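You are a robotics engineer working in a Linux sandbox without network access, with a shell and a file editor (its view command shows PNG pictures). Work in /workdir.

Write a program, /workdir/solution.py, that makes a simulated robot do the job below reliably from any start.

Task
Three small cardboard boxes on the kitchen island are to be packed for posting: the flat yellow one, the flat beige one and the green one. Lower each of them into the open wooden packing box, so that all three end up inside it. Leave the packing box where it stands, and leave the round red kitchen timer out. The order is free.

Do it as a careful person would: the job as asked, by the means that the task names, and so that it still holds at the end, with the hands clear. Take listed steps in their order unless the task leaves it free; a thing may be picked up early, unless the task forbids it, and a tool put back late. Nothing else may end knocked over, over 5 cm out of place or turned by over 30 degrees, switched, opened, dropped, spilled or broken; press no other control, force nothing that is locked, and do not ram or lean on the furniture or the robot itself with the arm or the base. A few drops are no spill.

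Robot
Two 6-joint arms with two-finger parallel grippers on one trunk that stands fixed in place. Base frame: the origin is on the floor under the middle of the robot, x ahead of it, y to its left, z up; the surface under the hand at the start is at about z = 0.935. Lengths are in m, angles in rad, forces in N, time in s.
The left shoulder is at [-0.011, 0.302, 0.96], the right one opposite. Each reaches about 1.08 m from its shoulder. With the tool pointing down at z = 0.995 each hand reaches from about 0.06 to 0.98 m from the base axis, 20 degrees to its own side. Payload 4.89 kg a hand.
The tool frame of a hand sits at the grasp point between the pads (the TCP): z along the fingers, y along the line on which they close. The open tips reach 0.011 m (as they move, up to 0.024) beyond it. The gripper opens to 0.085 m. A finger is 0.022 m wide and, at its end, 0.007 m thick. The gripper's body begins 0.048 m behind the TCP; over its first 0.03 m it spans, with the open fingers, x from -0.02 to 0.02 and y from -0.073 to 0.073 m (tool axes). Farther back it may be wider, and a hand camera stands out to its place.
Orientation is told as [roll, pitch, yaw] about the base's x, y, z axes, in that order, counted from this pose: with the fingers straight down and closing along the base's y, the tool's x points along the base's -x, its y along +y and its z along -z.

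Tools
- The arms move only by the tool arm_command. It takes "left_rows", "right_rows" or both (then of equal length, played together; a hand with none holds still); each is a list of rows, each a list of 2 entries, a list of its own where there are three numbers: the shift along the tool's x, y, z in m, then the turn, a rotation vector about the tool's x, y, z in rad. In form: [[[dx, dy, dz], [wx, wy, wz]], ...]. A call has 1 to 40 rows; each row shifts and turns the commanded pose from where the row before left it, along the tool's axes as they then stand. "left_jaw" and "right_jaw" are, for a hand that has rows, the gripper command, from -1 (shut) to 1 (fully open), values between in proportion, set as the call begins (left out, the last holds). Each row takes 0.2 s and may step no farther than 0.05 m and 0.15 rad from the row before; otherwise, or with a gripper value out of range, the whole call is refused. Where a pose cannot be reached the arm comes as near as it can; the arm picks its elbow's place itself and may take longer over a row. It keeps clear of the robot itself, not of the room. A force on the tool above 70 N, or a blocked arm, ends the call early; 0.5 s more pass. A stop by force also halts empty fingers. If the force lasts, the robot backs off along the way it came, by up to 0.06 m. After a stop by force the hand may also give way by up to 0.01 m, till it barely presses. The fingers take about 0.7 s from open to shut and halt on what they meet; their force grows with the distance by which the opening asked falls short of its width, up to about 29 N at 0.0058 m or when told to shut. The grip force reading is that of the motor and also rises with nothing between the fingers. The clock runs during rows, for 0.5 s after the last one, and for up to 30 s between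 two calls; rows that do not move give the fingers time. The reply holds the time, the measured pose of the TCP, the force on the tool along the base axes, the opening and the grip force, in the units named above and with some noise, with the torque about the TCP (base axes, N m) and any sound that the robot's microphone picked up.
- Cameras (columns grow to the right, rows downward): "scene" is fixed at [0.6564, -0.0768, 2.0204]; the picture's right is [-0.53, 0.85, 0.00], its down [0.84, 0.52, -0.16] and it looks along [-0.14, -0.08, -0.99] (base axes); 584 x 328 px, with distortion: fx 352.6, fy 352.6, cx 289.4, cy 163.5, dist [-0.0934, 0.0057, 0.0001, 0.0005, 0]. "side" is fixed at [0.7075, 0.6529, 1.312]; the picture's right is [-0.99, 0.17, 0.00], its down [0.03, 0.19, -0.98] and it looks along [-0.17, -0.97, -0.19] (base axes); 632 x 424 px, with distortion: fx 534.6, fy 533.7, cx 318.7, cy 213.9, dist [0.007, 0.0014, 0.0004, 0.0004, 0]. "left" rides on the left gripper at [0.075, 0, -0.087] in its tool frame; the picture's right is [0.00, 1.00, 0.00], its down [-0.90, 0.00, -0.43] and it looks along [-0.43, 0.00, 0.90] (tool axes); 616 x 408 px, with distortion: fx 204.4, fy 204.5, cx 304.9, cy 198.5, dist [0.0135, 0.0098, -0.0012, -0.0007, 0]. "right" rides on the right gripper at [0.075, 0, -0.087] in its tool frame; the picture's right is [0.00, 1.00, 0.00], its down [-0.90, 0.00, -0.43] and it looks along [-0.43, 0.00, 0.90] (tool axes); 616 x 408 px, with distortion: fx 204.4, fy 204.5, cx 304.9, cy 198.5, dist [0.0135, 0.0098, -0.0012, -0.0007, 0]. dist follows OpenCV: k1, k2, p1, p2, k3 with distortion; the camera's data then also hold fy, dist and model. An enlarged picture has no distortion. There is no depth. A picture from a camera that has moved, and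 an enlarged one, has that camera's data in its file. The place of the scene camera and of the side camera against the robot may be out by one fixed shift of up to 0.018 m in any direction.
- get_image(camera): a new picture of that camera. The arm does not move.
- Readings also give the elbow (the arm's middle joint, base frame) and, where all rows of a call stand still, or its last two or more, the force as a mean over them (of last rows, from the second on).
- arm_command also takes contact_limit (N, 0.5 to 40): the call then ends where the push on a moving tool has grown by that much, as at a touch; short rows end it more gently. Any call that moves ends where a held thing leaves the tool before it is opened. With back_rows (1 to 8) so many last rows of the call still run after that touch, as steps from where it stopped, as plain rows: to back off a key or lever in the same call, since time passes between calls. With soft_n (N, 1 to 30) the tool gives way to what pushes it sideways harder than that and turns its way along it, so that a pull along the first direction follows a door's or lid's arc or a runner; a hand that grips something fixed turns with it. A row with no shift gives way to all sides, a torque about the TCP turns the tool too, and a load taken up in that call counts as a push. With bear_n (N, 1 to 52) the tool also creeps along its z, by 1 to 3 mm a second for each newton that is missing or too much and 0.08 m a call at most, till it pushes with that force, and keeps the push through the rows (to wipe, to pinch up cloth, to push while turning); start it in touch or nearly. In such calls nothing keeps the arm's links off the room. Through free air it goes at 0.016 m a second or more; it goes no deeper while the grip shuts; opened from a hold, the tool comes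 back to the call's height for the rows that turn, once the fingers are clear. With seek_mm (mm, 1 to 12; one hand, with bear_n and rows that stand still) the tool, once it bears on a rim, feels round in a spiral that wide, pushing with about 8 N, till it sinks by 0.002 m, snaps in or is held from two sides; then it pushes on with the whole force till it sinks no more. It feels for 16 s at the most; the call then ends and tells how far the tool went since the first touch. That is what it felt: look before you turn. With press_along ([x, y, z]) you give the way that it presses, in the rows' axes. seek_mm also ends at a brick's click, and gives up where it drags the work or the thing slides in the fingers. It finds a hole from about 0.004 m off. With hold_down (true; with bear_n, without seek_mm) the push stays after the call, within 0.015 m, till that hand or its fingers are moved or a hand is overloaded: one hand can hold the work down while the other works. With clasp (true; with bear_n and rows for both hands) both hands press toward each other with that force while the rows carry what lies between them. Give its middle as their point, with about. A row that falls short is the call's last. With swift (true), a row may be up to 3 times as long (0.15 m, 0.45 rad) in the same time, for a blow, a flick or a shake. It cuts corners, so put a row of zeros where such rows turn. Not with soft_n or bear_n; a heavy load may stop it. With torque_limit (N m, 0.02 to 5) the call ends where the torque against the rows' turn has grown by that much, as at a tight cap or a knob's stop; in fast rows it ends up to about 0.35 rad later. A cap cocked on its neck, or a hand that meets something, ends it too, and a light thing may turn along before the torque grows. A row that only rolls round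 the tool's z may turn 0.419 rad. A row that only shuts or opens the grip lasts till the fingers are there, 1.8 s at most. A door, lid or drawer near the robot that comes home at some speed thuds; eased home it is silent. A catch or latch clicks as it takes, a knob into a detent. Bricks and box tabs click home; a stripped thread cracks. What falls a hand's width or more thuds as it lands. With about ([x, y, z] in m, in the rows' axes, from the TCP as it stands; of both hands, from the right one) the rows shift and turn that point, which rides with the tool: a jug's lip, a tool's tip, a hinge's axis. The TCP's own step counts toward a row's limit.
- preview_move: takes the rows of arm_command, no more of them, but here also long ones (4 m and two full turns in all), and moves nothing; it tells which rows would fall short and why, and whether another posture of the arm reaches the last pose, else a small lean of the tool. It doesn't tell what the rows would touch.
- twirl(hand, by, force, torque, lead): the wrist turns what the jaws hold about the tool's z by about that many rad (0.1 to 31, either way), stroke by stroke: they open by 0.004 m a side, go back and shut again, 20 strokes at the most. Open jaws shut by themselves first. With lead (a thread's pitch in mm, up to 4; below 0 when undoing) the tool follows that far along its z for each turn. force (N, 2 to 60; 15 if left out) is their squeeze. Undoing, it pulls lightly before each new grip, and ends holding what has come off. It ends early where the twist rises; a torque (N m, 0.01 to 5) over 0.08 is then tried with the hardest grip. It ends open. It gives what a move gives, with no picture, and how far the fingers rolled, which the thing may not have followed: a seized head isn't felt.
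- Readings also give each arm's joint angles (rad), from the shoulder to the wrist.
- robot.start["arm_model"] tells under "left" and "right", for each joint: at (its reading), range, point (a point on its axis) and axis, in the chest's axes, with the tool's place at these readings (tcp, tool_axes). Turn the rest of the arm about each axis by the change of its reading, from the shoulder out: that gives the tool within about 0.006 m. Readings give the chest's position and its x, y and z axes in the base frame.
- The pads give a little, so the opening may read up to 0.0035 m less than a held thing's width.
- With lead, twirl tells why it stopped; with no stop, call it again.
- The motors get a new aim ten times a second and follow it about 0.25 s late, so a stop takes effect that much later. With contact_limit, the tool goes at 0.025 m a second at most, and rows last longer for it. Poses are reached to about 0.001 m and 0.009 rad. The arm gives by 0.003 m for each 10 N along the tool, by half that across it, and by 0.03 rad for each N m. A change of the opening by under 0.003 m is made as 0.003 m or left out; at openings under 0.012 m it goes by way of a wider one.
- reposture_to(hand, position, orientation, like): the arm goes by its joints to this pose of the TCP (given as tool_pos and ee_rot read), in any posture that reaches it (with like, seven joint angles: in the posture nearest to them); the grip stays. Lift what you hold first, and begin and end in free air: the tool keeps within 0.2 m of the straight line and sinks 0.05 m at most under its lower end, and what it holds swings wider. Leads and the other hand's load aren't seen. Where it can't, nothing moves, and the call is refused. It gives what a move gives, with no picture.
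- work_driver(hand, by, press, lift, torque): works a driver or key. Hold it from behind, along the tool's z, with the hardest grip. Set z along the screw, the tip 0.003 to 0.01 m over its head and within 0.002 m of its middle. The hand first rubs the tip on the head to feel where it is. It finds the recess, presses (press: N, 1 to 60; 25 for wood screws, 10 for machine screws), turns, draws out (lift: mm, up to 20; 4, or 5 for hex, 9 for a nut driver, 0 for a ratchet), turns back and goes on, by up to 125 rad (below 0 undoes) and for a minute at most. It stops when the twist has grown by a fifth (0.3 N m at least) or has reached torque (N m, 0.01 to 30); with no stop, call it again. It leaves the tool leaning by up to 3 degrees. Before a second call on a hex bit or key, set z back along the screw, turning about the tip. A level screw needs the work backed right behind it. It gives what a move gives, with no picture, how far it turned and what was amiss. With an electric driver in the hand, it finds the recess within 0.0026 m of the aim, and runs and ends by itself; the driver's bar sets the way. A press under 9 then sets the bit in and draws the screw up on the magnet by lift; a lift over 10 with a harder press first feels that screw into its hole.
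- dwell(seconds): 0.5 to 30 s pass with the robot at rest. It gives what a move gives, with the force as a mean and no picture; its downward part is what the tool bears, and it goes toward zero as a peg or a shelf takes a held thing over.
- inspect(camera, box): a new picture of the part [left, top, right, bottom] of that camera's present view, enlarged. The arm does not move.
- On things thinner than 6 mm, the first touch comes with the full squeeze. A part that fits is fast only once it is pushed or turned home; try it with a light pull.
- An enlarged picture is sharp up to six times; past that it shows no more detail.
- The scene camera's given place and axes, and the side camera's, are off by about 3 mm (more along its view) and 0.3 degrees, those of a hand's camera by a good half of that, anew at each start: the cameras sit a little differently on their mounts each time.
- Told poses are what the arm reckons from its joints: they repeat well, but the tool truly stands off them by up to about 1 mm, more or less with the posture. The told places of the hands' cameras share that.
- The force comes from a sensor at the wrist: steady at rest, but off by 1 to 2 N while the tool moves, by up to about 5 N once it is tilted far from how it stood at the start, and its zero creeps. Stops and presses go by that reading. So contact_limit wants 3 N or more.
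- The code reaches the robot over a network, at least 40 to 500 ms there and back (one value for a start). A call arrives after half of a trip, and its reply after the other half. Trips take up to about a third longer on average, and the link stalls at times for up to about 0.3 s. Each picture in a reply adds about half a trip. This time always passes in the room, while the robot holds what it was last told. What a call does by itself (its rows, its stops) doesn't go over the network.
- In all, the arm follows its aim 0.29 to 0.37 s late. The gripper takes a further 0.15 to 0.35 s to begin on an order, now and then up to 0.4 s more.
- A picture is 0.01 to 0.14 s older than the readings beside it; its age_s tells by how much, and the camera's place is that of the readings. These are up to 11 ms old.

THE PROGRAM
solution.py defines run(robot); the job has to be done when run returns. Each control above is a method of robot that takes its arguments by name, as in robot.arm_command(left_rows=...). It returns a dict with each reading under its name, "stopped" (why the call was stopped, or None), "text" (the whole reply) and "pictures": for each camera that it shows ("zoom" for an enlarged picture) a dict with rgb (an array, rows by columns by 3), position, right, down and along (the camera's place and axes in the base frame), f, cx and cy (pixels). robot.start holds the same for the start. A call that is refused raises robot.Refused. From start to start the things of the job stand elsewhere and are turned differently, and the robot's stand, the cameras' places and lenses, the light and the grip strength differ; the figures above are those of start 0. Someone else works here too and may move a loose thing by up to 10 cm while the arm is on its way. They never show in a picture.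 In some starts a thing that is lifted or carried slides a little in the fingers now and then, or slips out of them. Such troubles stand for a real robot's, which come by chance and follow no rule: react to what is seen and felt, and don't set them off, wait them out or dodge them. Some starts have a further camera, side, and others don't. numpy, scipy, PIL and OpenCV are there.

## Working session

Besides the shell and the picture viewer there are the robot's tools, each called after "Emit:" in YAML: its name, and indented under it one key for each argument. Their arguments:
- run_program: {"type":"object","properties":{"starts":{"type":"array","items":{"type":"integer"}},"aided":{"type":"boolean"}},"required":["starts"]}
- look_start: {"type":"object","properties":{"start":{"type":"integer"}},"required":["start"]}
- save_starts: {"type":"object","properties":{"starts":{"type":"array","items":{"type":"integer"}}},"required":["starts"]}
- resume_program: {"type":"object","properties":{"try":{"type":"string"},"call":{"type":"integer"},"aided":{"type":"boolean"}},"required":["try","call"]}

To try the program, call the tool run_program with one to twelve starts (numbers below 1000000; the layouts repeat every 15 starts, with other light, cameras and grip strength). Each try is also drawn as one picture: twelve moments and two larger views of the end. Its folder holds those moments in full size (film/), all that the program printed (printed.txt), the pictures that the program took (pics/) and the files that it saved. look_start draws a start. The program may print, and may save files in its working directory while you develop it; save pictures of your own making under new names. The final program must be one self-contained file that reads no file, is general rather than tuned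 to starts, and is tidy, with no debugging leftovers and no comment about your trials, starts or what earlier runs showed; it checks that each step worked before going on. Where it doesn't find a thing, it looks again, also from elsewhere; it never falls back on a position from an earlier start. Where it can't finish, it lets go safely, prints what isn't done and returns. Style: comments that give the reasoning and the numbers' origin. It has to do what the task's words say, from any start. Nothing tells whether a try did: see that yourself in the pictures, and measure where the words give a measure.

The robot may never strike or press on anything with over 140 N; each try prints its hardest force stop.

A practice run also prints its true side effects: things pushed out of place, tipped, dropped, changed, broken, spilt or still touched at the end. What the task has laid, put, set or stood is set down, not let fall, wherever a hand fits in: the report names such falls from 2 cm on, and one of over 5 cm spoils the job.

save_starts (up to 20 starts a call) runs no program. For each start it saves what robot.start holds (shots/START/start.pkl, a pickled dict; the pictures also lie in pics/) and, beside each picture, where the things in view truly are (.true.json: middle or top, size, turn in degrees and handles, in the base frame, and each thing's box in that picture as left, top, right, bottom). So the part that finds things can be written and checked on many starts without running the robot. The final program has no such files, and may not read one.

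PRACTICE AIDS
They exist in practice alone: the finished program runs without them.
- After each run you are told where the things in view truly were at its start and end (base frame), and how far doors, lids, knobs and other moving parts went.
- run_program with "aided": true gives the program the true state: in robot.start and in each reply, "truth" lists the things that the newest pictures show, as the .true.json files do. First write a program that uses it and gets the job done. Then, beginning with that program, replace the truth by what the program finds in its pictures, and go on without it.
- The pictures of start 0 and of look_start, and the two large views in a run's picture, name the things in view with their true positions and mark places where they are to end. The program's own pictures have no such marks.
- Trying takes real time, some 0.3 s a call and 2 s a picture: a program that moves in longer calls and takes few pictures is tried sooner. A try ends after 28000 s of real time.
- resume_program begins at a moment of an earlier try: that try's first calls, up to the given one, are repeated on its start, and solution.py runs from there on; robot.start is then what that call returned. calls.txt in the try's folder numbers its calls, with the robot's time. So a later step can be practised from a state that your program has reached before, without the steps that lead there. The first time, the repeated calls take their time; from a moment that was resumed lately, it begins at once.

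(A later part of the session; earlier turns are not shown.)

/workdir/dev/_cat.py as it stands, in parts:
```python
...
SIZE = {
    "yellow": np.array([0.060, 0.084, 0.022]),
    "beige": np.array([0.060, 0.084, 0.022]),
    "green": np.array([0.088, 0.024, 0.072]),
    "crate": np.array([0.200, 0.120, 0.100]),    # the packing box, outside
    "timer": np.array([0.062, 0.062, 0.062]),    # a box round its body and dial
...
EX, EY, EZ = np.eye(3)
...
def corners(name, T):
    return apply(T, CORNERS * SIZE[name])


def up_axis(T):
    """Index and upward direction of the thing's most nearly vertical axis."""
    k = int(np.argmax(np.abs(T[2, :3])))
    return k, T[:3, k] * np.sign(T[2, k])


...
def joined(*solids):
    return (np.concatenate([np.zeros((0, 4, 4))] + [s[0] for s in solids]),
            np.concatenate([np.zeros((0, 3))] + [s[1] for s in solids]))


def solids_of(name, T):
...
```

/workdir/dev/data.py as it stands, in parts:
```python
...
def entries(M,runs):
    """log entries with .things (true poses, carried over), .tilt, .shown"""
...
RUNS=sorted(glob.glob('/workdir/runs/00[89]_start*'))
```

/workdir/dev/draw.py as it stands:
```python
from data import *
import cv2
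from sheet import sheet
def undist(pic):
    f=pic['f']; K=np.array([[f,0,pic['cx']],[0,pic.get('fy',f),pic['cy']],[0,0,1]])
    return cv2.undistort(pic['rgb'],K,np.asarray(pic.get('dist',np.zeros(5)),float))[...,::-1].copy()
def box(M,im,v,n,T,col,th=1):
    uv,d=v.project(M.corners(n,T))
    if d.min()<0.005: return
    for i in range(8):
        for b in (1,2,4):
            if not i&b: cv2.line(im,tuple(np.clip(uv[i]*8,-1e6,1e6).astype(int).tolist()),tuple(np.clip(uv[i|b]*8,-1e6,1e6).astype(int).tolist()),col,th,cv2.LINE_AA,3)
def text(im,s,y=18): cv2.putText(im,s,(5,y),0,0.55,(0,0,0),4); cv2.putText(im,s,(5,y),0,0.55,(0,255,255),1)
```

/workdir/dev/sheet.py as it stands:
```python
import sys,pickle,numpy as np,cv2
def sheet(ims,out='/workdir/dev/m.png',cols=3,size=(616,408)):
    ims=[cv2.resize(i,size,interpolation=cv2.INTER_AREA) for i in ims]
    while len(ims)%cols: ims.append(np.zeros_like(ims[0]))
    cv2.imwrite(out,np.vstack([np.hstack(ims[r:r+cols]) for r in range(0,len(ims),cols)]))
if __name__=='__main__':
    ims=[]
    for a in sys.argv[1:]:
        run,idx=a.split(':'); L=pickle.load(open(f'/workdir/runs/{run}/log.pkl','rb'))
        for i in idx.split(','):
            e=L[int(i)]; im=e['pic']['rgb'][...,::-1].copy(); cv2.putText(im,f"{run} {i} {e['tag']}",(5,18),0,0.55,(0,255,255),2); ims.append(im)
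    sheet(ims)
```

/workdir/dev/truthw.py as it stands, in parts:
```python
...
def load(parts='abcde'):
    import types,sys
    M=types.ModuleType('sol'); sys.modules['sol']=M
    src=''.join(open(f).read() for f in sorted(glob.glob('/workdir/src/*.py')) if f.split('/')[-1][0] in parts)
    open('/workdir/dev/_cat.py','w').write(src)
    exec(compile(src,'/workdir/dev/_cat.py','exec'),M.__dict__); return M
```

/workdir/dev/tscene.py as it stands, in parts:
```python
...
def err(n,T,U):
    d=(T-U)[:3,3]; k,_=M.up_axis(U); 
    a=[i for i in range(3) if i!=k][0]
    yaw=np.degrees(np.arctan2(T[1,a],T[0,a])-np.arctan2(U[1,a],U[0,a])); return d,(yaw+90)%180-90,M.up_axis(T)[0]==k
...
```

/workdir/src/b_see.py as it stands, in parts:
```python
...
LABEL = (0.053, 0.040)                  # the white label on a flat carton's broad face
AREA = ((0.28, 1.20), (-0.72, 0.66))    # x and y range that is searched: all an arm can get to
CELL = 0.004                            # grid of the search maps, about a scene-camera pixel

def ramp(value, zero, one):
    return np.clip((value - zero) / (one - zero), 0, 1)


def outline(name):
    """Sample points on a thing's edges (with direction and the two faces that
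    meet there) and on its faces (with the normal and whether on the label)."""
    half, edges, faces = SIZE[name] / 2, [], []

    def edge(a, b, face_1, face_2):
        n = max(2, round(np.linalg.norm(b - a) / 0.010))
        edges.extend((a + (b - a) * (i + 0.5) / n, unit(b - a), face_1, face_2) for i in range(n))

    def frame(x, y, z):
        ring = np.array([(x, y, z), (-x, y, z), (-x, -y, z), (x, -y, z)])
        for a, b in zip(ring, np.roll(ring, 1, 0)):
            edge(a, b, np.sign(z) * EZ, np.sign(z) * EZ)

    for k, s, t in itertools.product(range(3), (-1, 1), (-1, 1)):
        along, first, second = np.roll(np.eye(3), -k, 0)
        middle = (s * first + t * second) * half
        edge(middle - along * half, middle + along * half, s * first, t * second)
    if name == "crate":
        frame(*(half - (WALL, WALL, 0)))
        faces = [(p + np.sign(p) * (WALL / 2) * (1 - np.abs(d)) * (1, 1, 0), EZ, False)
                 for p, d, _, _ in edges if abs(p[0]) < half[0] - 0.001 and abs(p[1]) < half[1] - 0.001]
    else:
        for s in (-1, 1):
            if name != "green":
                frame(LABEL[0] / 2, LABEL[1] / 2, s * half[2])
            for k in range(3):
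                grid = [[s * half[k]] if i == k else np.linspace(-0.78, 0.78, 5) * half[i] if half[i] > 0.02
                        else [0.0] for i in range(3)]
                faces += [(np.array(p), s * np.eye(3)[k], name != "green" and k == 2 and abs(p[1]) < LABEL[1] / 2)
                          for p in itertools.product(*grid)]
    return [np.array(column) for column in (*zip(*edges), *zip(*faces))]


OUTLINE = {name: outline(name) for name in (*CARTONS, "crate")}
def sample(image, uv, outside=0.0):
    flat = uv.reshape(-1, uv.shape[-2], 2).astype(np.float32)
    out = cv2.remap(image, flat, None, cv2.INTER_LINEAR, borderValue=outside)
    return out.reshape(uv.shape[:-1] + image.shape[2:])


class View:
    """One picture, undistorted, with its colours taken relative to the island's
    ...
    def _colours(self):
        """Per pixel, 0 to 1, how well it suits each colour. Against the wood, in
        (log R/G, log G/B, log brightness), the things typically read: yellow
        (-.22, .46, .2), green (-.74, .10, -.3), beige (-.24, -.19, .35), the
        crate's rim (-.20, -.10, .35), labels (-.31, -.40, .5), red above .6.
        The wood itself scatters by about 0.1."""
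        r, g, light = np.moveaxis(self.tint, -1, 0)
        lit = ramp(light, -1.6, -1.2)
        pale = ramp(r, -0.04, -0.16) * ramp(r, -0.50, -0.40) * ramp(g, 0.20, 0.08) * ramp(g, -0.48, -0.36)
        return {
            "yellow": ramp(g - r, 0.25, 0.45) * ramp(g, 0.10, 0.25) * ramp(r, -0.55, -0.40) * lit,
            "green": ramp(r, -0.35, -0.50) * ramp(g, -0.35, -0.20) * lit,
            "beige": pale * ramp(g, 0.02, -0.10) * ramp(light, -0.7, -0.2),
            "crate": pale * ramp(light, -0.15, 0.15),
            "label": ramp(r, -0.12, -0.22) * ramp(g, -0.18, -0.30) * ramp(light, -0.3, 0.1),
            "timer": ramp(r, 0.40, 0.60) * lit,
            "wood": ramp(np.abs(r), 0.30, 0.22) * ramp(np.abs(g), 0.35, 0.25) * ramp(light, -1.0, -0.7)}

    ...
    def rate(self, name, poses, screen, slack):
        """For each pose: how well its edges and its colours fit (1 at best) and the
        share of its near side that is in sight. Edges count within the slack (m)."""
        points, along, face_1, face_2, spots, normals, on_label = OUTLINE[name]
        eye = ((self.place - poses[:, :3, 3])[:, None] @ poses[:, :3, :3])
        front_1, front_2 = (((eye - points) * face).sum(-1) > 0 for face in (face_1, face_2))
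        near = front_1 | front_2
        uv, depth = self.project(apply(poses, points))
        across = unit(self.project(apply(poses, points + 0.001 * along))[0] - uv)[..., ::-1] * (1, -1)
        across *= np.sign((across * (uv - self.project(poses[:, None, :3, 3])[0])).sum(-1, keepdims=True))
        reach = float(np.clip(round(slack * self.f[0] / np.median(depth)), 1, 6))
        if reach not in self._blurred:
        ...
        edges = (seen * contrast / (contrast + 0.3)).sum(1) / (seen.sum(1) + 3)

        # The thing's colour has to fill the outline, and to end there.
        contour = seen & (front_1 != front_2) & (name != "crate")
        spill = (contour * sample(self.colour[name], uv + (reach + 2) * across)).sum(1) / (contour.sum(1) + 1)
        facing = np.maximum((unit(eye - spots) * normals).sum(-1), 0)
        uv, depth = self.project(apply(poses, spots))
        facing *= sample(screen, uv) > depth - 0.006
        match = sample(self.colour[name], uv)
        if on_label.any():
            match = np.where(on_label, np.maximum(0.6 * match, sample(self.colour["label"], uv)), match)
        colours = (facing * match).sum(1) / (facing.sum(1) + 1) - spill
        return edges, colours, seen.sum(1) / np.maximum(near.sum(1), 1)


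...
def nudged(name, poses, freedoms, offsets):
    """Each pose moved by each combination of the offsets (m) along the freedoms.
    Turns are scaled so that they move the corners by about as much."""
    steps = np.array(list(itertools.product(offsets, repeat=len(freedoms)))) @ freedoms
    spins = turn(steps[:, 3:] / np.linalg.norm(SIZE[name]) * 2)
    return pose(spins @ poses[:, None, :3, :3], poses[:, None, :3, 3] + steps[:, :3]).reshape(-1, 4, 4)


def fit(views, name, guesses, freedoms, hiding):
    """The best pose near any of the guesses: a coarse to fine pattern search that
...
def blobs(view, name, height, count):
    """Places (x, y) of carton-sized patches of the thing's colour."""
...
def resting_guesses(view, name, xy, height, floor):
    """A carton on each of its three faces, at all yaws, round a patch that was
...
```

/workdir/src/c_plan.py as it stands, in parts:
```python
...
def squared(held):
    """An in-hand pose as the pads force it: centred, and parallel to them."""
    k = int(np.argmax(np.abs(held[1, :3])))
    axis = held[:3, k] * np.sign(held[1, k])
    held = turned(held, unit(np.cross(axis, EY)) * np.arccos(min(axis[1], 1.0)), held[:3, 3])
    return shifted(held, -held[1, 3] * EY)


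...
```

View /workdir/dev/m.png

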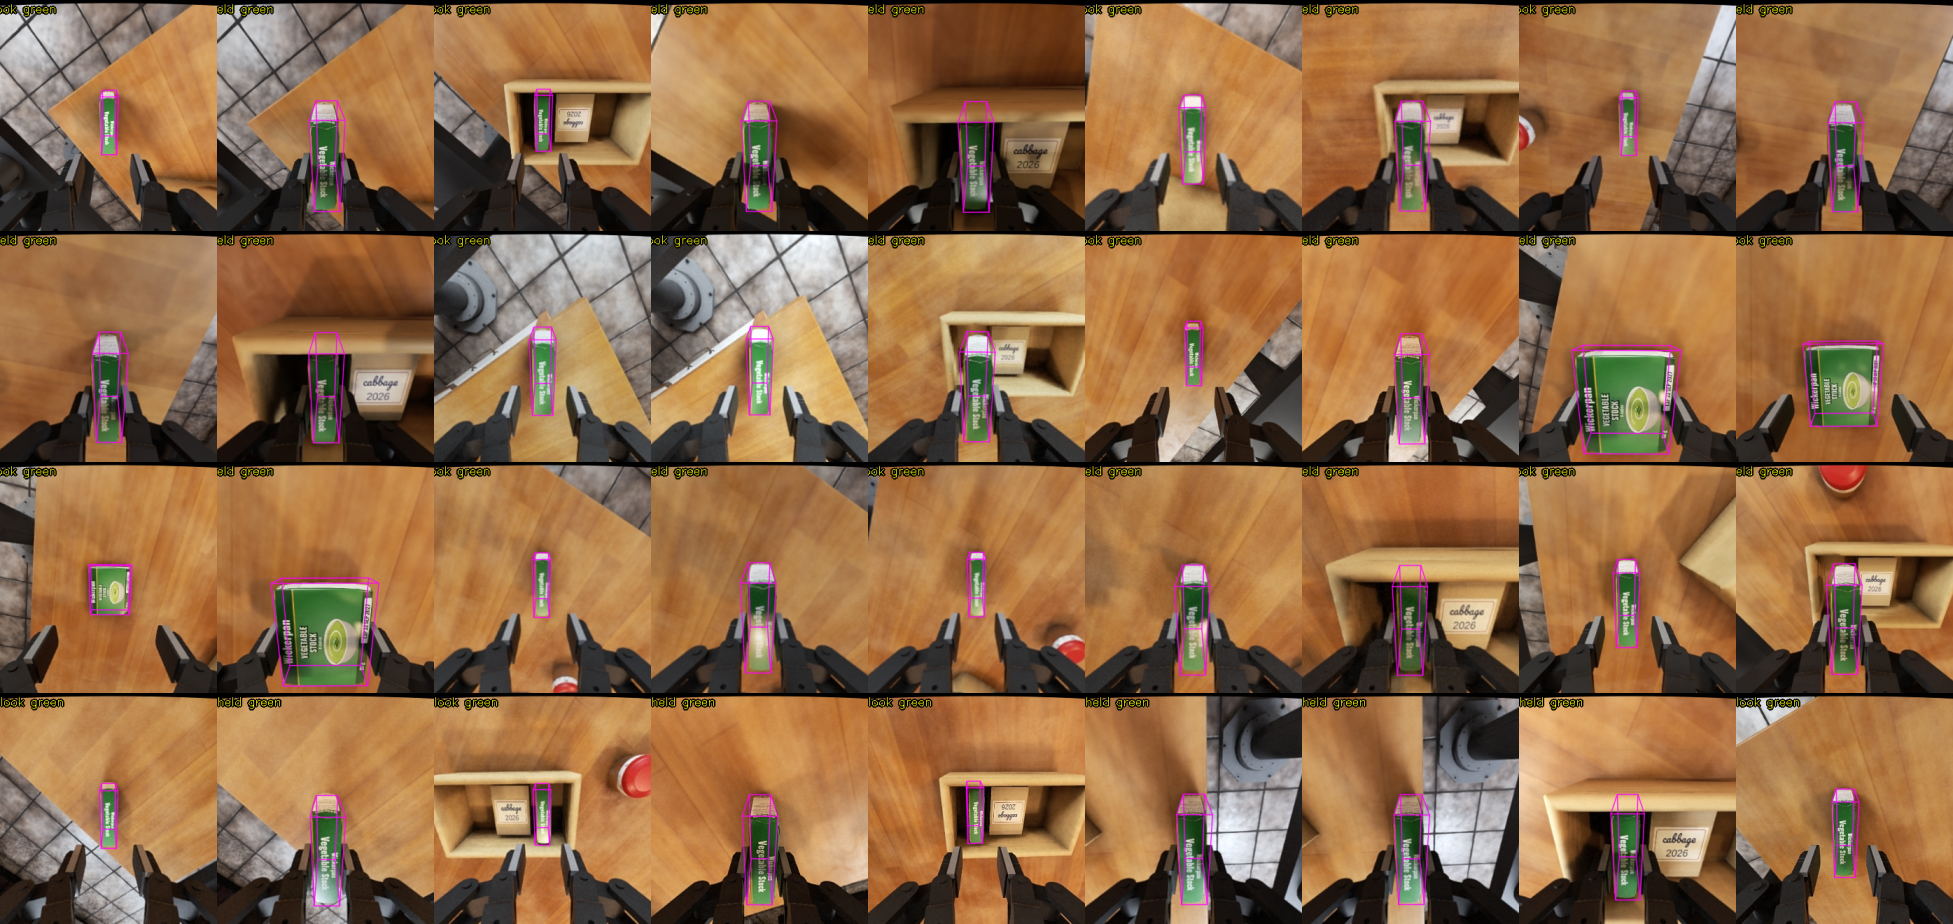

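```bash
cd /workdir; python3 - <<'E'
s=open('src/b_see.py').read()
s=s.replace('''                faces += [(np.array(p), s * np.eye(3)[k], name != "green" and k == 2 and abs(p[1]) < LABEL[1] / 2)
                          for p in itertools.product(*grid)]''','''                faces += [(np.array(p), s * np.eye(3)[k], paint(name, k, p)) for p in itertools.product(*grid)]''')
s=s.replace("* (1, 1, 0), EZ, False)","* (1, 1, 0), EZ, 0)")
s=s.replace('''def outline(name):''','''def paint(name, axis, point):
    """Index into PAINTS[name] of what a carton shows at a point of a face."""
    if name == "green":
        return 2 - axis
    return int(axis == 2 and abs(point[1]) < LABEL[1] / 2)


def outline(name):''')
s=s.replace('''CELL = 0.004 ''','''PAINTS = {"yellow": ("yellow", "label"), "beige": ("beige", "label"),
          "green": ("green", "olive", "panel"), "crate": ("crate",)}
CELL = 0.004 ''')
s=s.replace('''        return {
            "yellow": ramp(g - r, 0.25, 0.45) * ramp(g, 0.10, 0.25) * ramp(r, -0.55, -0.40) * lit,
            "green": ramp(r, -0.35, -0.50) * ramp(g, -0.35, -0.20) * lit,
            "beige": pale * ramp(g, 0.02, -0.10) * ramp(light, -0.7, -0.2),
            "crate": pale * ramp(light, -0.15, 0.15),
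            "label": ramp(r, -0.12, -0.22) * ramp(g, -0.18, -0.30) * ramp(light, -0.3, 0.1),
''','''        vivid = ramp(g - r, 0.22, 0.42) * lit
        green, olive = (cv2.morphologyEx(m, cv2.MORPH_CLOSE, np.ones((15, 15))) for m in (  # shuts the lettering
            vivid * ramp(r, -0.35, -0.50), vivid * ramp(r + 0.3 * light, -0.25, -0.40)))
        label = ramp(r, -0.12, -0.22) * ramp(g, -0.18, -0.30) * ramp(light, -0.3, 0.1)
        return {
            "yellow": vivid * ramp(g, 0.10, 0.25) * ramp(r, -0.55, -0.40),
            "green": green, "olive": np.maximum(green, olive), "panel": np.maximum(label, 0.6) * (1 - green),
            "beige": pale * ramp(g, 0.02, -0.10) * ramp(light, -0.7, -0.2),
            "crate": pale * ramp(light, -0.15, 0.15),
            "label": label,
''')
s=s.replace("spots, normals, on_label = OUTLINE","spots, normals, paints = OUTLINE")
s=s.replace('''        match = sample(self.colour[name], uv)
        if on_label.any():
            match = np.where(on_label, np.maximum(0.6 * match, sample(self.colour["label"], uv)), match)
''','''        match = np.choose(paints, [sample(self.colour[key], uv) for key in PAINTS[name]])
        if "label" in PAINTS[name]:
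            match = np.maximum(match, 0.6 * sample(self.colour[name], uv))
''')
open('src/b_see.py','w').write(s)
E
cd dev; cat > tglobal.py <<'E'
from draw import *
import time
from tscene import err
M=load('ab'); bad=[]; R={}
want=sys.argv[1].split(',')
for e in entries(M,RUNS):
    kind,_,n=e['tag'].partition(' ')
    if e['tag'] not in want and kind not in want: continue
    if n not in M.CARTONS or n not in e['shown'] or e['tilt'][n]>3: continue
    T=e['things'][n]; foot=M.corners(n,T)[:,2].min()
    t0=time.time(); v=M.View(e['pic'],e['tool'],e['width'])
    hiding=M.joined(*[M.solids_of(a,U) for a,U in e['things'].items() if a!=n]) if e['cam']!='scene' else M.joined()
    gs=[M.resting_guesses(v,n,xy,foot+0.025,foot) for xy in M.blobs(v,n,foot+0.025,2)]
    fits=sorted([M.fit([v],n,g,M.ON_A_LEVEL,hiding) for g in gs],key=lambda f:-f.score)
    key=(e['tag'],'in' if foot>0.94 else 'out')
    if not fits: print('NONE',e['run'],e['k'],key); im=undist(e['pic']); text(im,f"{e['run']} {e['k']} none"); bad.append(im); continue
    f=fits[0]; d,y,same=err(n,f.pose,T); d=np.linalg.norm(d[:2])*1000
    R.setdefault(key,[]).append((d,abs(y),f.edges,f.colours,f.in_sight,time.time()-t0))
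    if d>(30 if e['cam']=='scene' else 4) or abs(y)>4 or not same:
        msg=f"{e['run']} {e['k']} {d:.0f}mm {y:.0f}d {same} e{f.edges:.2f} c{f.colours:.2f} s{f.in_sight:.2f}"; print(key,msg)
        im=undist(e['pic']); box(M,im,v,n,f.pose,(255,0,255)); text(im,msg); bad.append(im)
np.set_printoptions(suppress=True,linewidth=150)
for k,r in R.items(): print(k,len(r),'mm deg edges colours sight t'); print(np.percentile(r,[0,10,50,90,100],0).round(2))
if bad: sheet(bad[:12])
E
python3 tglobal.py zoom
```

```text
('zoom green', 'out') 008_start5 3 13mm -5d True e0.55 c0.76 s1.00
('zoom green', 'out') 008_start7 3 20mm -6d True e0.54 c0.73 s1.00
('zoom green', 'out') 008_start8 3 20mm -5d True e0.57 c0.73 s1.00
('zoom beige', 'out') 14 mm deg edges colours sight t
[[ 4.42  0.06  0.6   0.9   1.    0.12]
 [ 6.85  0.11  0.6   0.9   1.    0.12]
 [ 9.51  0.5   0.63  0.95  1.    0.21]
 [17.3   0.83  0.66  0.96  1.    0.25]
 [18.64  1.    0.71  0.96  1.    0.27]]
('zoom green', 'out') 14 mm deg edges colours sight t
[[ 3.25  0.    0.54  0.59  1.    0.09]
 [ 5.18  0.48  0.55  0.73  1.    0.1 ]
 [12.18  1.06  0.59  0.76  1.    0.1 ]
 [18.99  4.86  0.62  0.89  1.    0.11]
 [20.14  5.52  0.67  0.9   1.    0.19]]
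('zoom yellow', 'out') 14 mm deg edges colours sight t
[[ 3.95  0.11  0.7   0.93  1.    0.11]
 [ 5.19  0.17  0.7   0.93  1.    0.12]
 [10.02  0.26  0.71  0.93  1.    0.12]
 [16.76  0.75  0.74  0.95  1.    0.14]
 [17.36  0.89  0.75  0.96  1.    0.2 ]]
```

```bash
cd /workdir/dev; python3 tglobal.py look
```

```text
('look green', 'out') 008_start2 22 5mm 0d True e0.57 c0.80 s1.00
('look green', 'out') 008_start5 22 5mm -1d True e0.52 c0.84 s1.00
('look green', 'out') 008_start5 28 4mm -0d True e0.53 c0.84 s1.00
('look yellow', 'out') 008_start6 5 4mm -0d True e0.70 c0.96 s1.00
('look yellow', 'out') 008_start6 6 4mm -0d True e0.67 c0.95 s1.00
('look green', 'out') 008_start6 36 6mm 0d True e0.54 c0.76 s1.00
('look green', 'out') 008_start6 43 5mm 1d True e0.52 c0.82 s1.00
('look green', 'out') 008_start6 50 5mm 1d True e0.52 c0.89 s1.00
('look green', 'out') 008_start6 57 4mm -1d True e0.53 c0.88 s1.00
('look green', 'out') 008_start7 29 12mm 63d False e0.46 c0.60 s1.00
('look green', 'out') 008_start7 36 12mm 63d False e0.47 c0.63 s0.92
('look green', 'in') 009_start10 28 23mm 1d True e0.60 c0.61 s0.95
('look green', 'out') 009_start11 21 4mm -0d True e0.61 c0.78 s1.00
('look green', 'in') 009_start14 35 5mm -1d True e0.68 c0.82 s0.61
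('look yellow', 'out') 36 mm deg edges colours sight t
[[0.25 0.   0.53 0.85 1.   0.14]
 [0.89 0.   0.63 0.91 1.   0.16]
 [1.96 0.26 0.68 0.95 1.   0.17]
 [3.17 0.71 0.7  0.96 1.   0.19]
 [4.27 0.89 0.72 0.96 1.   0.28]]
('look yellow', 'in') 14 mm deg edges colours sight t
[[1.01 0.03 0.65 0.72 0.68 0.14]
 [1.07 0.03 0.67 0.79 0.69 0.15]
 [2.04 0.37 0.68 0.88 0.71 0.17]
 [3.52 0.64 0.72 0.92 0.81 0.27]
 [3.99 1.34 0.72 0.92 1.   0.3 ]]
('look beige', 'out') 42 mm deg edges colours sight t
[[0.26 0.   0.43 0.7  0.75 0.15]
 [0.98 0.06 0.51 0.87 0.93 0.24]
 [1.98 0.34 0.57 0.94 1.   0.28]
 [3.44 0.66 0.61 0.96 1.   0.29]
 [3.74 1.   0.64 0.96 1.   0.31]]
('look beige', 'in') 14 mm deg edges colours sight t
[[0.14 0.06 0.53 0.7  0.7  0.25]
 [0.51 0.12 0.56 0.79 0.71 0.25]
 [1.91 0.34 0.6  0.84 0.78 0.27]
 [2.93 0.95 0.64 0.95 0.97 0.28]
 [3.74 1.06 0.66 0.96 1.   0.3 ]]
('look green', 'out') 45 mm deg edges colours sight t
[[ 0.44  0.    0.46  0.6   0.92  0.12]
 [ 1.07  0.05  0.53  0.7   1.    0.13]
 [ 3.    0.53  0.6   0.82  1.    0.15]
 [ 4.92  1.79  0.66  0.87  1.    0.16]
 [12.21 63.    0.7   0.94  1.    0.23]]
('look green', 'in') 14 mm deg edges colours sight t
[[ 0.83  0.04  0.6   0.61  0.61  0.12]
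 [ 1.14  0.21  0.66  0.72  0.61  0.12]
 [ 2.43  0.51  0.7   0.82  0.65  0.14]
 [ 4.37  1.43  0.73  0.82  0.9   0.15]
 [22.89  2.    0.73  0.82  1.    0.24]]
```

View /workdir/dev/m.png

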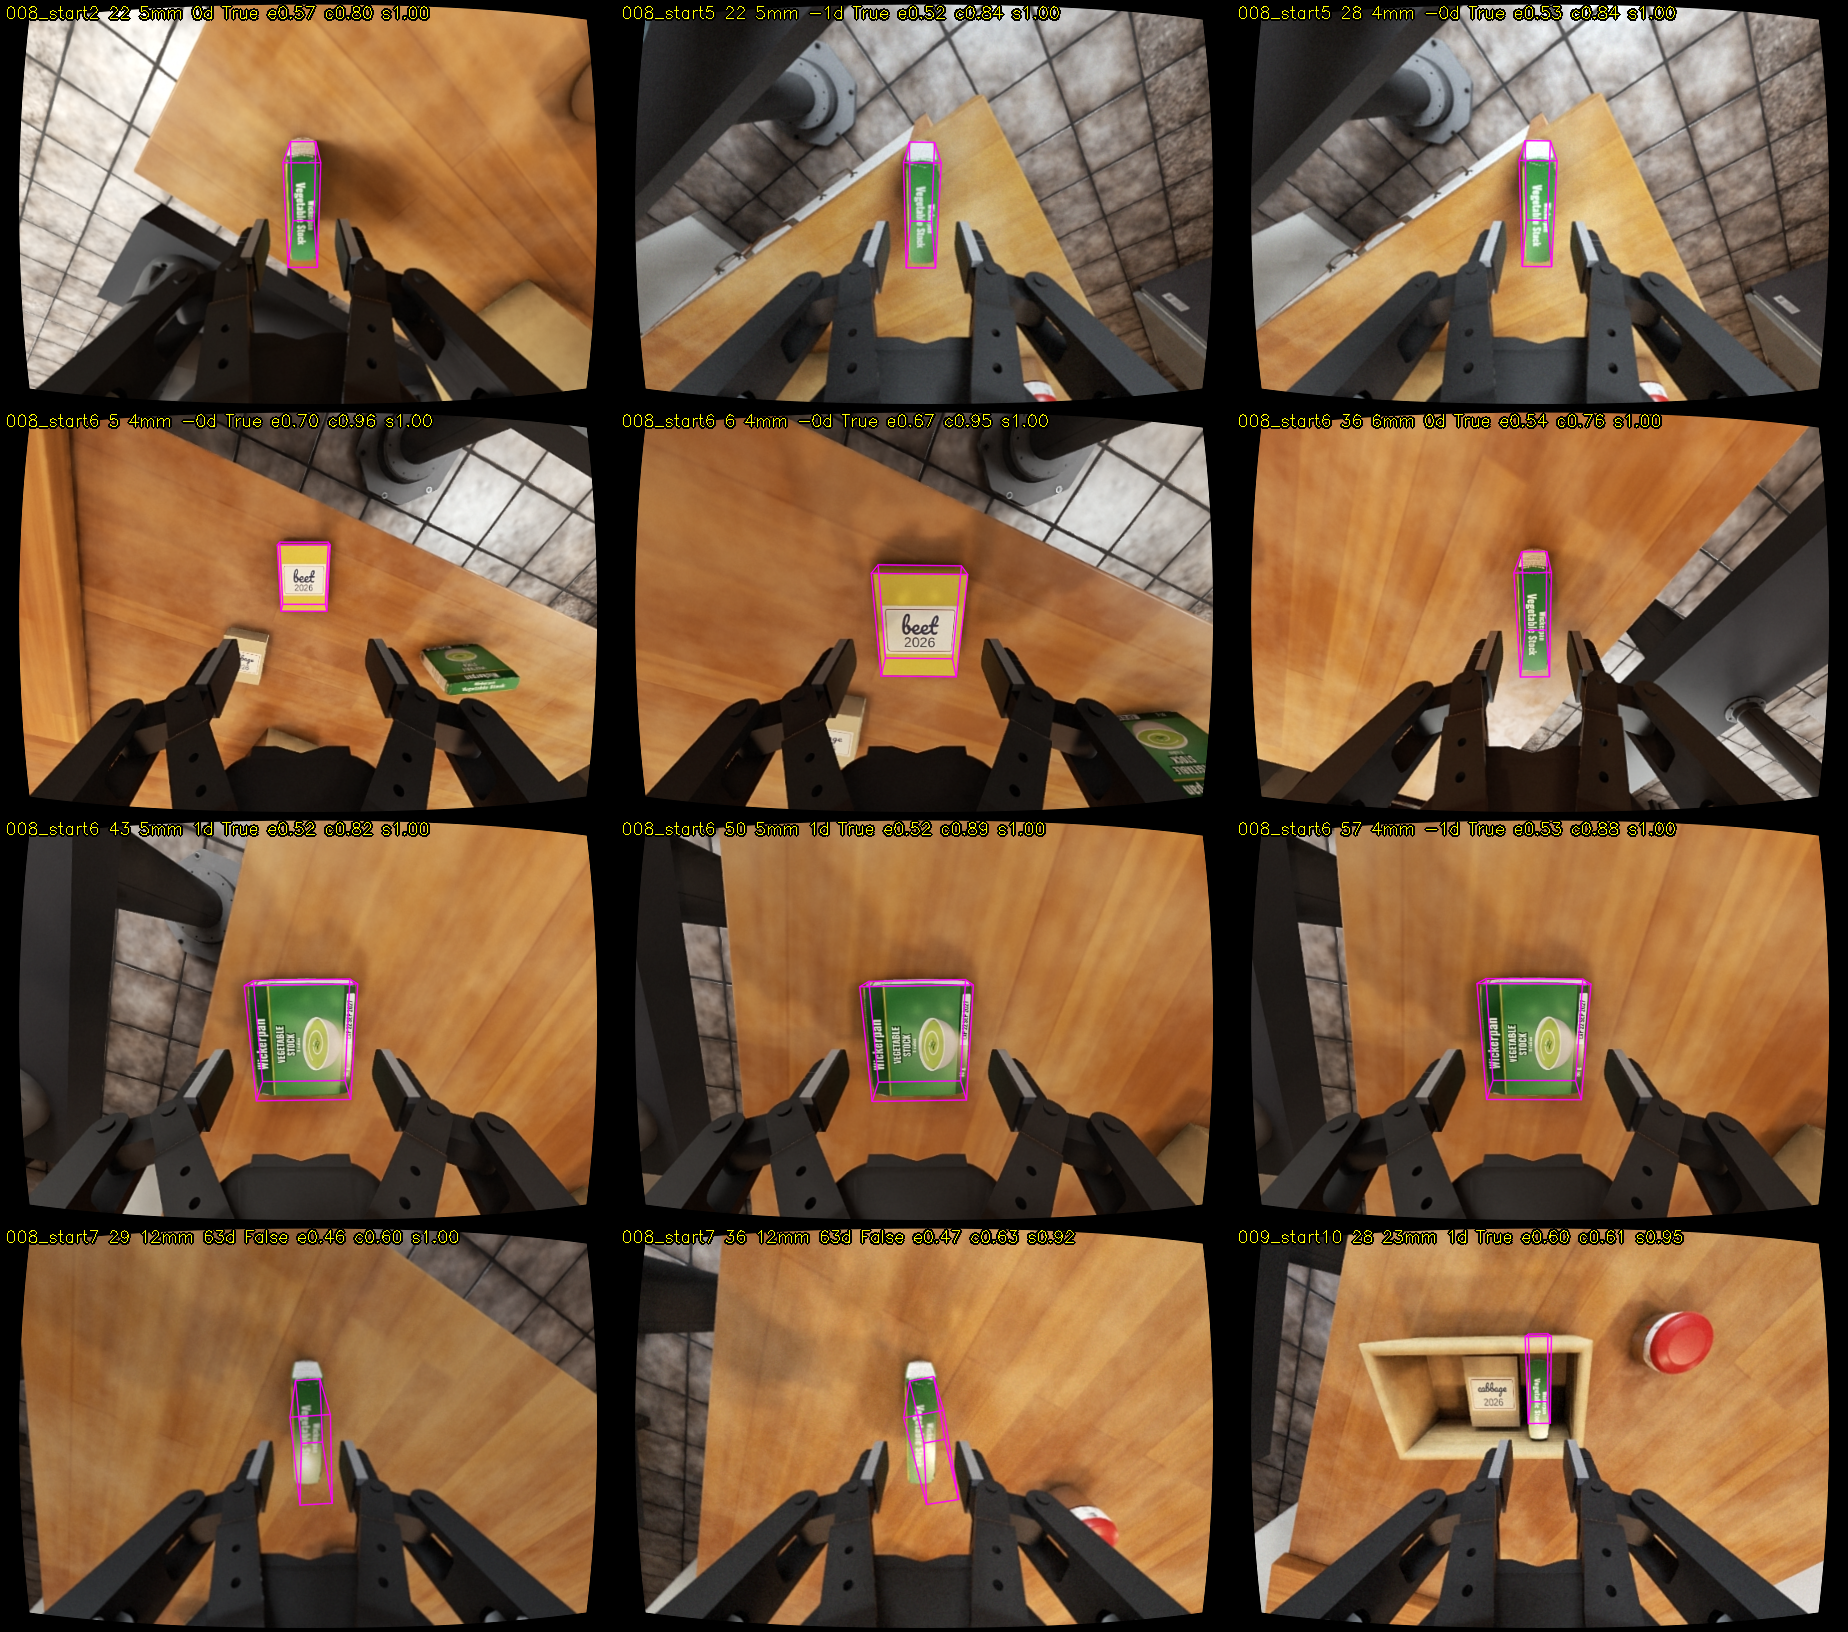

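```bash
cd /workdir; python3 - <<'E'
s=open('src/b_see.py').read()
s=s.replace('''"green": ("green", "olive", "panel")''','''"green": ("gloss", "olive", "panel")''')
s=s.replace('''            "green": green, "olive": np.maximum(green, olive), "panel": np.maximum(label, 0.6) * (1 - green),
''','''            "green": green, "gloss": np.maximum(green, glare), "olive": np.maximum(np.maximum(green, olive), glare),
            "panel": np.maximum(label, 0.6) * (1 - green),
''')
s=s.replace('''        return {
            "yellow": vivid''','''        glare = 0.6 * ramp(r, -0.20, -0.30) * ramp(light, 0.1, 0.3)      # the green carton is glossy
        return {
            "yellow": vivid''')
open('src/b_see.py','w').write(s)
E
cd dev; cat > tsize.py <<'E'
from draw import *
from tscene import err
M=load('ab'); n=sys.argv[1]; D=[]
for e in entries(M,RUNS):
    if e['tag']=='look '+n and n in e['shown'] and e['tilt'][n]<3 and M.corners(n,e['things'][n])[:,2].min()<0.94:
        D.append((e,M.View(e['pic'],e['tool'],e['width'])))
D=D[:30]
base=M.SIZE[n].copy()
for dx,dy,dz in itertools.product((0,2,4,6),(0,2),(0,2,4)):
    M.SIZE[n]=base-np.array((dx,dy,dz))/1000; M.OUTLINE[n]=M.outline(n); M.SIZE[n]=base; r=[]
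    for e,v in D:
        T=e['things'][n]; f=M.fit([v],n,T[None],M.ON_A_LEVEL,M.joined()); d=e['tool'][:3,:3].T@(f.pose-T)[:3,3]*1000; r.append((f.edges,d[0],abs(d[0]),abs(d[1])))
    print(dx,dy,dz,np.mean(r,0).round(3))
E
python3 tsize.py green
```

```text
0 0 0 [ 0.599 -2.47   2.586  1.314]
0 0 2 [ 0.618 -2.362  2.478  1.255]
0 0 4 [ 0.629 -2.357  2.473  1.192]
0 2 0 [ 0.65  -1.858  2.146  1.317]
0 2 2 [ 0.666 -2.015  2.226  1.286]
0 2 4 [ 0.672 -2.055  2.253  1.248]
2 0 0 [ 0.621 -1.494  1.902  1.332]
2 0 2 [ 0.64  -1.408  1.762  1.259]
2 0 4 [ 0.649 -1.583  1.894  1.213]
2 2 0 [ 0.672 -1.19   1.705  1.378]
2 2 2 [ 0.686 -1.285  1.745  1.272]
2 2 4 [ 0.687 -1.321  1.752  1.286]
4 0 0 [ 0.634 -0.809  1.554  1.351]
4 0 2 [ 0.65  -0.905  1.517  1.319]
4 0 4 [ 0.653 -0.987  1.54   1.197]
4 2 0 [ 0.68  -0.631  1.606  1.363]
4 2 2 [ 0.687 -0.782  1.606  1.358]
4 2 4 [ 0.684 -0.8    1.557  1.282]
6 0 0 [ 0.636 -0.28   1.554  1.358]
6 0 2 [ 0.644 -0.292  1.542  1.284]
6 0 4 [ 0.645 -0.455  1.545  1.235]
6 2 0 [ 0.674 -0.003  1.604  1.395]
6 2 2 [ 0.676 -0.014  1.53   1.306]
6 2 4 [ 0.671 -0.118  1.558  1.278]
```

```bash
cd /workdir; python3 - <<'E'
s=open('src/b_see.py').read()
s=s.replace("half, edges, faces = SIZE[name] / 2, [], []","half, edges, faces = (SIZE[name] - ROUNDED.get(name, 0)) / 2, [], []")
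s=s.replace('''AREA = (''','''ROUNDED = {"green": (0.005, 0.002, 0.002)}    # rounded edges make it look this much smaller
AREA = (''')
open('src/b_see.py','w').write(s)
E
cd dev; cat > tcrate.py <<'E'
from draw import *
from tscene import err
M=load('ab'); n='crate'; D=[]
for e in entries(M,RUNS):
    if e['tag']=='look crate': D.append((e,M.View(e['pic'],e['tool'],e['width'])))
D=D[::2]
for dx,dz,wall in itertools.product((0,2,4),(0,2),(0.009,0.010,0.012)):
    M.ROUNDED[n]=np.array((dx,dx,dz))/1000; M.WALL=wall; M.OUTLINE[n]=M.outline(n); r=[]
    for e,v in D:
        hiding=M.joined(*[M.solids_of(a,U) for a,U in e['things'].items() if a!=n])
        T=e['things'][n]; f=M.fit([v],n,T[None],M.ON_A_LEVEL,hiding); d=e['tool'][:3,:3].T@(f.pose-T)[:3,3]*1000; r.append((f.edges,f.colours,f.in_sight,d[0],abs(d[0]),abs(d[1]),abs(err(n,f.pose,T)[1])))
    print(dx,dz,wall,np.mean(r,0).round(3),np.max(np.abs(r),0)[4:].round(1))
E
python3 tcrate.py
```

```text
0 0 0.009 [ 0.434  0.918  0.785 -0.252  1.465  2.132  0.376] [4.2 6.4 1.1]
0 0 0.01 [0.432 0.933 0.782 0.132 1.335 1.798 0.29 ] [3.3 5.  0.9]
0 0 0.012 [0.402 0.938 0.783 0.746 1.431 1.86  0.355] [4.3 3.6 1.4]
0 2 0.009 [ 0.443  0.93   0.787 -0.207  1.516  1.799  0.301] [4.2 5.3 0.9]
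0 2 0.01 [0.443 0.947 0.784 0.106 1.4   1.627 0.247] [3.5 4.6 0.7]
0 2 0.012 [0.411 0.938 0.785 0.75  1.426 1.733 0.355] [4.  3.6 1.1]
2 0 0.009 [0.444 0.946 0.789 0.818 1.478 1.518 0.269] [3.5 4.  0.7]
2 0 0.01 [0.447 0.944 0.785 1.092 1.463 1.62  0.258] [3.9 3.9 0.7]
2 0 0.012 [0.412 0.935 0.786 1.647 1.892 1.659 0.312] [4.7 3.4 0.9]
2 2 0.009 [0.453 0.945 0.789 0.743 1.578 1.419 0.28 ] [4.6 3.6 0.7]
2 2 0.01 [0.458 0.94  0.785 1.    1.38  1.511 0.312] [3.9 3.5 0.9]
2 2 0.012 [0.423 0.922 0.787 1.669 1.829 1.721 0.301] [4.7 3.8 1.1]
4 0 0.009 [0.455 0.944 0.787 1.722 1.924 1.444 0.344] [5.6 3.8 0.9]
4 0 0.01 [0.457 0.936 0.787 2.046 2.166 1.592 0.301] [5.2 3.8 0.9]
4 0 0.012 [0.419 0.916 0.789 2.554 2.62  2.102 0.419] [6.1 7.6 1.6]
4 2 0.009 [0.456 0.937 0.788 1.722 1.9   1.842 0.355] [5.7 4.2 1.1]
4 2 0.01 [0.46  0.928 0.787 1.901 2.067 1.835 0.333] [4.9 3.6 0.9]
4 2 0.012 [0.426 0.898 0.789 2.607 2.633 1.989 0.409] [5.7 3.8 1.4]
```

```bash
cd /workdir; sed -i 's/ROUNDED = {"green": (0.005, 0.002, 0.002)}    # rounded edges make it look this much smaller/ROUNDED = {"green": (0.005, 0.002, 0.002), "crate": (0.001, 0.001, 0.002)}    # look this much smaller/' src/b_see.py
cd dev; cat > theld.py <<'E'
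from draw import *
import time
M=load('abc'); R={}; bad=[]; prev=None
for e in entries(M,RUNS):
    kind,_,n=e['tag'].partition(' ')
    if kind!='held': prev=prev if e['tag']=='look crate' else None; continue
    if n not in e['shown']: continue
    tool=e['tool']; true=np.linalg.inv(tool)@e['things'][n]
    if prev is None: prev=M.squared(true); first=True
    else: first=False
    if np.linalg.norm(true[:3,3])>0.06: continue
    t0=time.time(); v=M.View(e['pic'],tool,e['width'])
    hiding=M.solids_of('crate',e['things']['crate'])
    x,y,z=tool[:3,:3].T; o=np.zeros(3)
    fr=np.array([np.r_[x,o],np.r_[y,o],np.r_[z,o],np.r_[o,y]])
    f=M.fit([v],n,M.nudged(n,(tool@prev)[None],fr[[0,2,3]],(0,-0.005,0.005,-0.01,0.01)),fr,hiding)
    held=np.linalg.inv(tool)@f.pose; d=(held-true)[:3,3]*1000
    tilt=np.degrees(np.arccos(M.up_axis(f.pose)[1][2]))
    R.setdefault(n,[]).append((*d,tilt-e['tilt'][n],f.edges,f.colours,f.in_sight,time.time()-t0))
    if abs(d).max()>5 or abs(tilt-e['tilt'][n])>5:
        msg=f"{e['run']} {e['k']} {d.round()} t{tilt:.0f}/{e['tilt'][n]:.0f} e{f.edges:.2f} c{f.colours:.2f} s{f.in_sight:.2f}"; print(n,msg)
        im=undist(e['pic']); box(M,im,v,n,f.pose,(255,0,255)); text(im,msg); bad.append(im)
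np.set_printoptions(suppress=True,linewidth=150)
for k,r in R.items(): print(k,len(r),'dx dy dz dtilt edges colours sight t'); print(np.percentile(r,[0,10,50,90,100],0).round(2))
if bad: sheet(bad[::max(1,len(bad)//12)][:12])
E
python3 theld.py
```

```text
yellow 008_start1 11 [-6. -2. -7.] t12/0 e0.24 c0.48 s0.20
beige 008_start1 19 [-12.  -4.   6.] t19/0 e0.40 c0.61 s0.66
green 008_start1 27 [-12.  -1.   5.] t18/0 e0.70 c0.79 s0.81
beige 008_start2 17 [-2. -1.  5.] t0/0 e0.61 c0.71 s0.93
beige 008_start2 19 [-4. -1.  7.] t3/0 e0.58 c0.81 s0.39
green 008_start2 23 [-16.  -1.   9.] t18/0 e0.67 c0.76 s0.81
green 008_start2 24 [-16.  -1.   9.] t19/1 e0.68 c0.78 s0.75
green 008_start2 27 [-13.  -1.  -9.] t19/0 e0.65 c0.63 s0.58
yellow 008_start3 11 [  3.   7. -14.] t26/0 e0.23 c0.00 s0.13
beige 008_start3 15 [-1. -4. -1.] t10/0 e0.53 c0.84 s0.93
beige 008_start3 16 [-1. -4. -1.] t11/1 e0.50 c0.84 s0.95
beige 008_start3 17 [-2. -5. -1.] t2/10 e0.51 c0.79 s0.95
beige 008_start3 18 [-1. -4. -1.] t2/9 e0.51 c0.80 s0.93
beige 008_start3 26 [ 7. -3. -4.] t19/0 e0.48 c0.60 s0.61
green 008_start3 34 [-14.  -1.   3.] t19/0 e0.62 c0.66 s0.92
yellow 008_start4 11 [ -4.  -3. -12.] t8/0 e0.21 c0.37 s0.18
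green 008_start4 34 [-14.  -2.   2.] t19/0 e0.68 c0.79 s0.72
yellow 008_start5 11 [-2.  0.  5.] t7/0 e0.55 c0.70 s0.16
beige 008_start5 19 [-12.  -2.   8.] t19/0 e0.39 c0.56 s0.68
green 008_start5 33 [-22.   1.   6.] t13/0 e0.61 c0.73 s0.75
yellow 008_start6 11 [-0. -2. -1.] t10/0 e0.33 c0.42 s0.04
beige 008_start6 29 [-6. -1.  9.] t12/0 e0.51 c0.87 s0.41
beige 008_start6 33 [-10.   2.   7.] t10/0 e0.52 c0.52 s0.71
green 008_start6 38 [-4. -2. 13.] t1/1 e0.62 c0.70 s0.92
yellow 008_start7 11 [ -5.   9. -20.] t19/0 e0.23 c0.00 s0.09
beige 008_start7 15 [ 0. -1.  3.] t5/0 e0.64 c0.83 s0.77
beige 008_start7 16 [-0. -1.  3.] t8/2 e0.62 c0.93 s0.84
beige 008_start7 26 [-13.   2.  10.] t17/0 e0.37 c0.58 s0.48
green 008_start7 41 [-10.   1. -10.] t14/0 e0.52 c0.63 s0.61
yellow 008_start8 11 [  0.   4. -16.] t1/0 e0.16 c0.00 s0.04
beige 008_start8 19 [ 1. -0.  5.] t19/0 e0.46 c0.61 s0.64
green 008_start8 27 [-16.   2.   6.] t20/0 e0.66 c0.78 s0.78
yellow 009_start10 11 [-16.   0.  23.] t22/0 e0.00 c0.82 s0.00
beige 009_start10 19 [-15.   0.   4.] t5/0 e0.36 c0.73 s0.61
green 009_start10 23 [-12.   0.   7.] t17/0 e0.63 c0.69 s0.92
green 009_start10 24 [-12.   0.  11.] t18/0 e0.65 c0.68 s0.92
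green 009_start10 27 [-13.   3.   7.] t18/0 e0.67 c0.63 s0.78
yellow 009_start11 11 [-21.   1.  22.] t26/0 e0.00 c0.82 s0.00
beige 009_start11 19 [ 2.  1. -1.] t9/0 e0.63 c0.70 s0.62
green 009_start11 23 [-16.   4.   4.] t20/0 e0.70 c0.82 s0.81
green 009_start11 24 [-16.   5.   4.] t19/0 e0.72 c0.82 s0.78
green 009_start11 27 [-18.   4.   7.] t19/0 e0.72 c0.78 s0.72
yellow 009_start12 11 [-5.  2.  3.] t11/0 e0.49 c0.79 s0.09
green 009_start12 30 [-17.  -2.  14.] t19/0 e0.66 c0.77 s0.89
green 009_start12 36 [-17.  -2.  13.] t19/1 e0.67 c0.80 s0.89
green 009_start12 37 [-17.  -2.  13.] t19/1 e0.67 c0.80 s0.89
green 009_start12 40 [-10.  -0.  -1.] t21/0 e0.55 c0.82 s0.60
beige 009_start13 22 [-2.  1.  6.] t1/0 e0.60 c0.69 s0.93
beige 009_start13 26 [-12.   2.  12.] t21/0 e0.46 c0.74 s0.55
green 009_start13 30 [ 0. -0. 10.] t1/0 e0.66 c0.81 s0.78
green 009_start13 31 [-0. -1.  9.] t1/1 e0.65 c0.79 s0.75
green 009_start13 39 [-14.  -0.   9.] t18/0 e0.64 c0.78 s0.92
green 009_start13 41 [-14.  -0.   6.] t18/0 e0.69 c0.76 s0.78
yellow 009_start14 11 [-18.   1.  22.] t27/0 e0.00 c0.82 s0.00
beige 009_start14 26 [-7.  3.  7.] t4/0 e0.56 c0.69 s0.41
green 009_start14 34 [-14.   4.   4.] t19/0 e0.69 c0.81 s0.75
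yellow 009_start9 31 [-6.  9.  8.] t19/0 e0.06 c0.77 s0.02
beige 009_start9 39 [ 0. -1. -4.] t10/0 e0.41 c0.60 s0.30
green 009_start9 47 [-13.  -0. -14.] t24/2 e0.58 c0.64 s0.69
yellow 63 dx dy dz dtilt edges colours sight t
[[-20.66  -3.66 -20.1   -0.89   0.     0.     0.     0.14]
 [ -4.75  -2.49  -3.38  -0.5    0.21   0.52   0.05   0.15]
 [ -1.02  -1.19   1.5    0.55   0.7    0.92   0.93   0.16]
 [  1.27   2.36   4.47  12.17   0.74   0.95   0.95   0.18]
 [  2.81   9.2   22.8   27.     0.76   0.96   0.96   0.19]]
beige 72 dx dy dz dtilt edges colours sight t
[[-14.65  -4.77  -4.2   -8.19   0.36   0.46   0.3    0.14]
 [ -6.32  -2.89  -2.45  -0.35   0.49   0.62   0.61   0.15]
 [ -1.23  -0.69   2.01   1.09   0.6    0.82   0.93   0.16]
 [  0.74   1.9    6.31  10.17   0.64   0.91   0.95   0.17]
 [  6.67   4.12  12.1   21.43   0.65   0.95   0.96   0.19]]
green 72 dx dy dz dtilt edges colours sight t
[[-22.04  -2.81 -13.8   -2.15   0.52   0.63   0.58   0.11]
 [-16.    -2.17  -1.68  -0.4    0.61   0.66   0.75   0.13]
 [ -1.98  -0.47   1.3    0.78   0.65   0.78   0.89   0.13]
 [  1.91   1.91   8.96  18.77   0.72   0.89   0.94   0.14]
 [  3.3    5.07  13.5   21.67   0.78   0.95   0.97   0.15]]
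```

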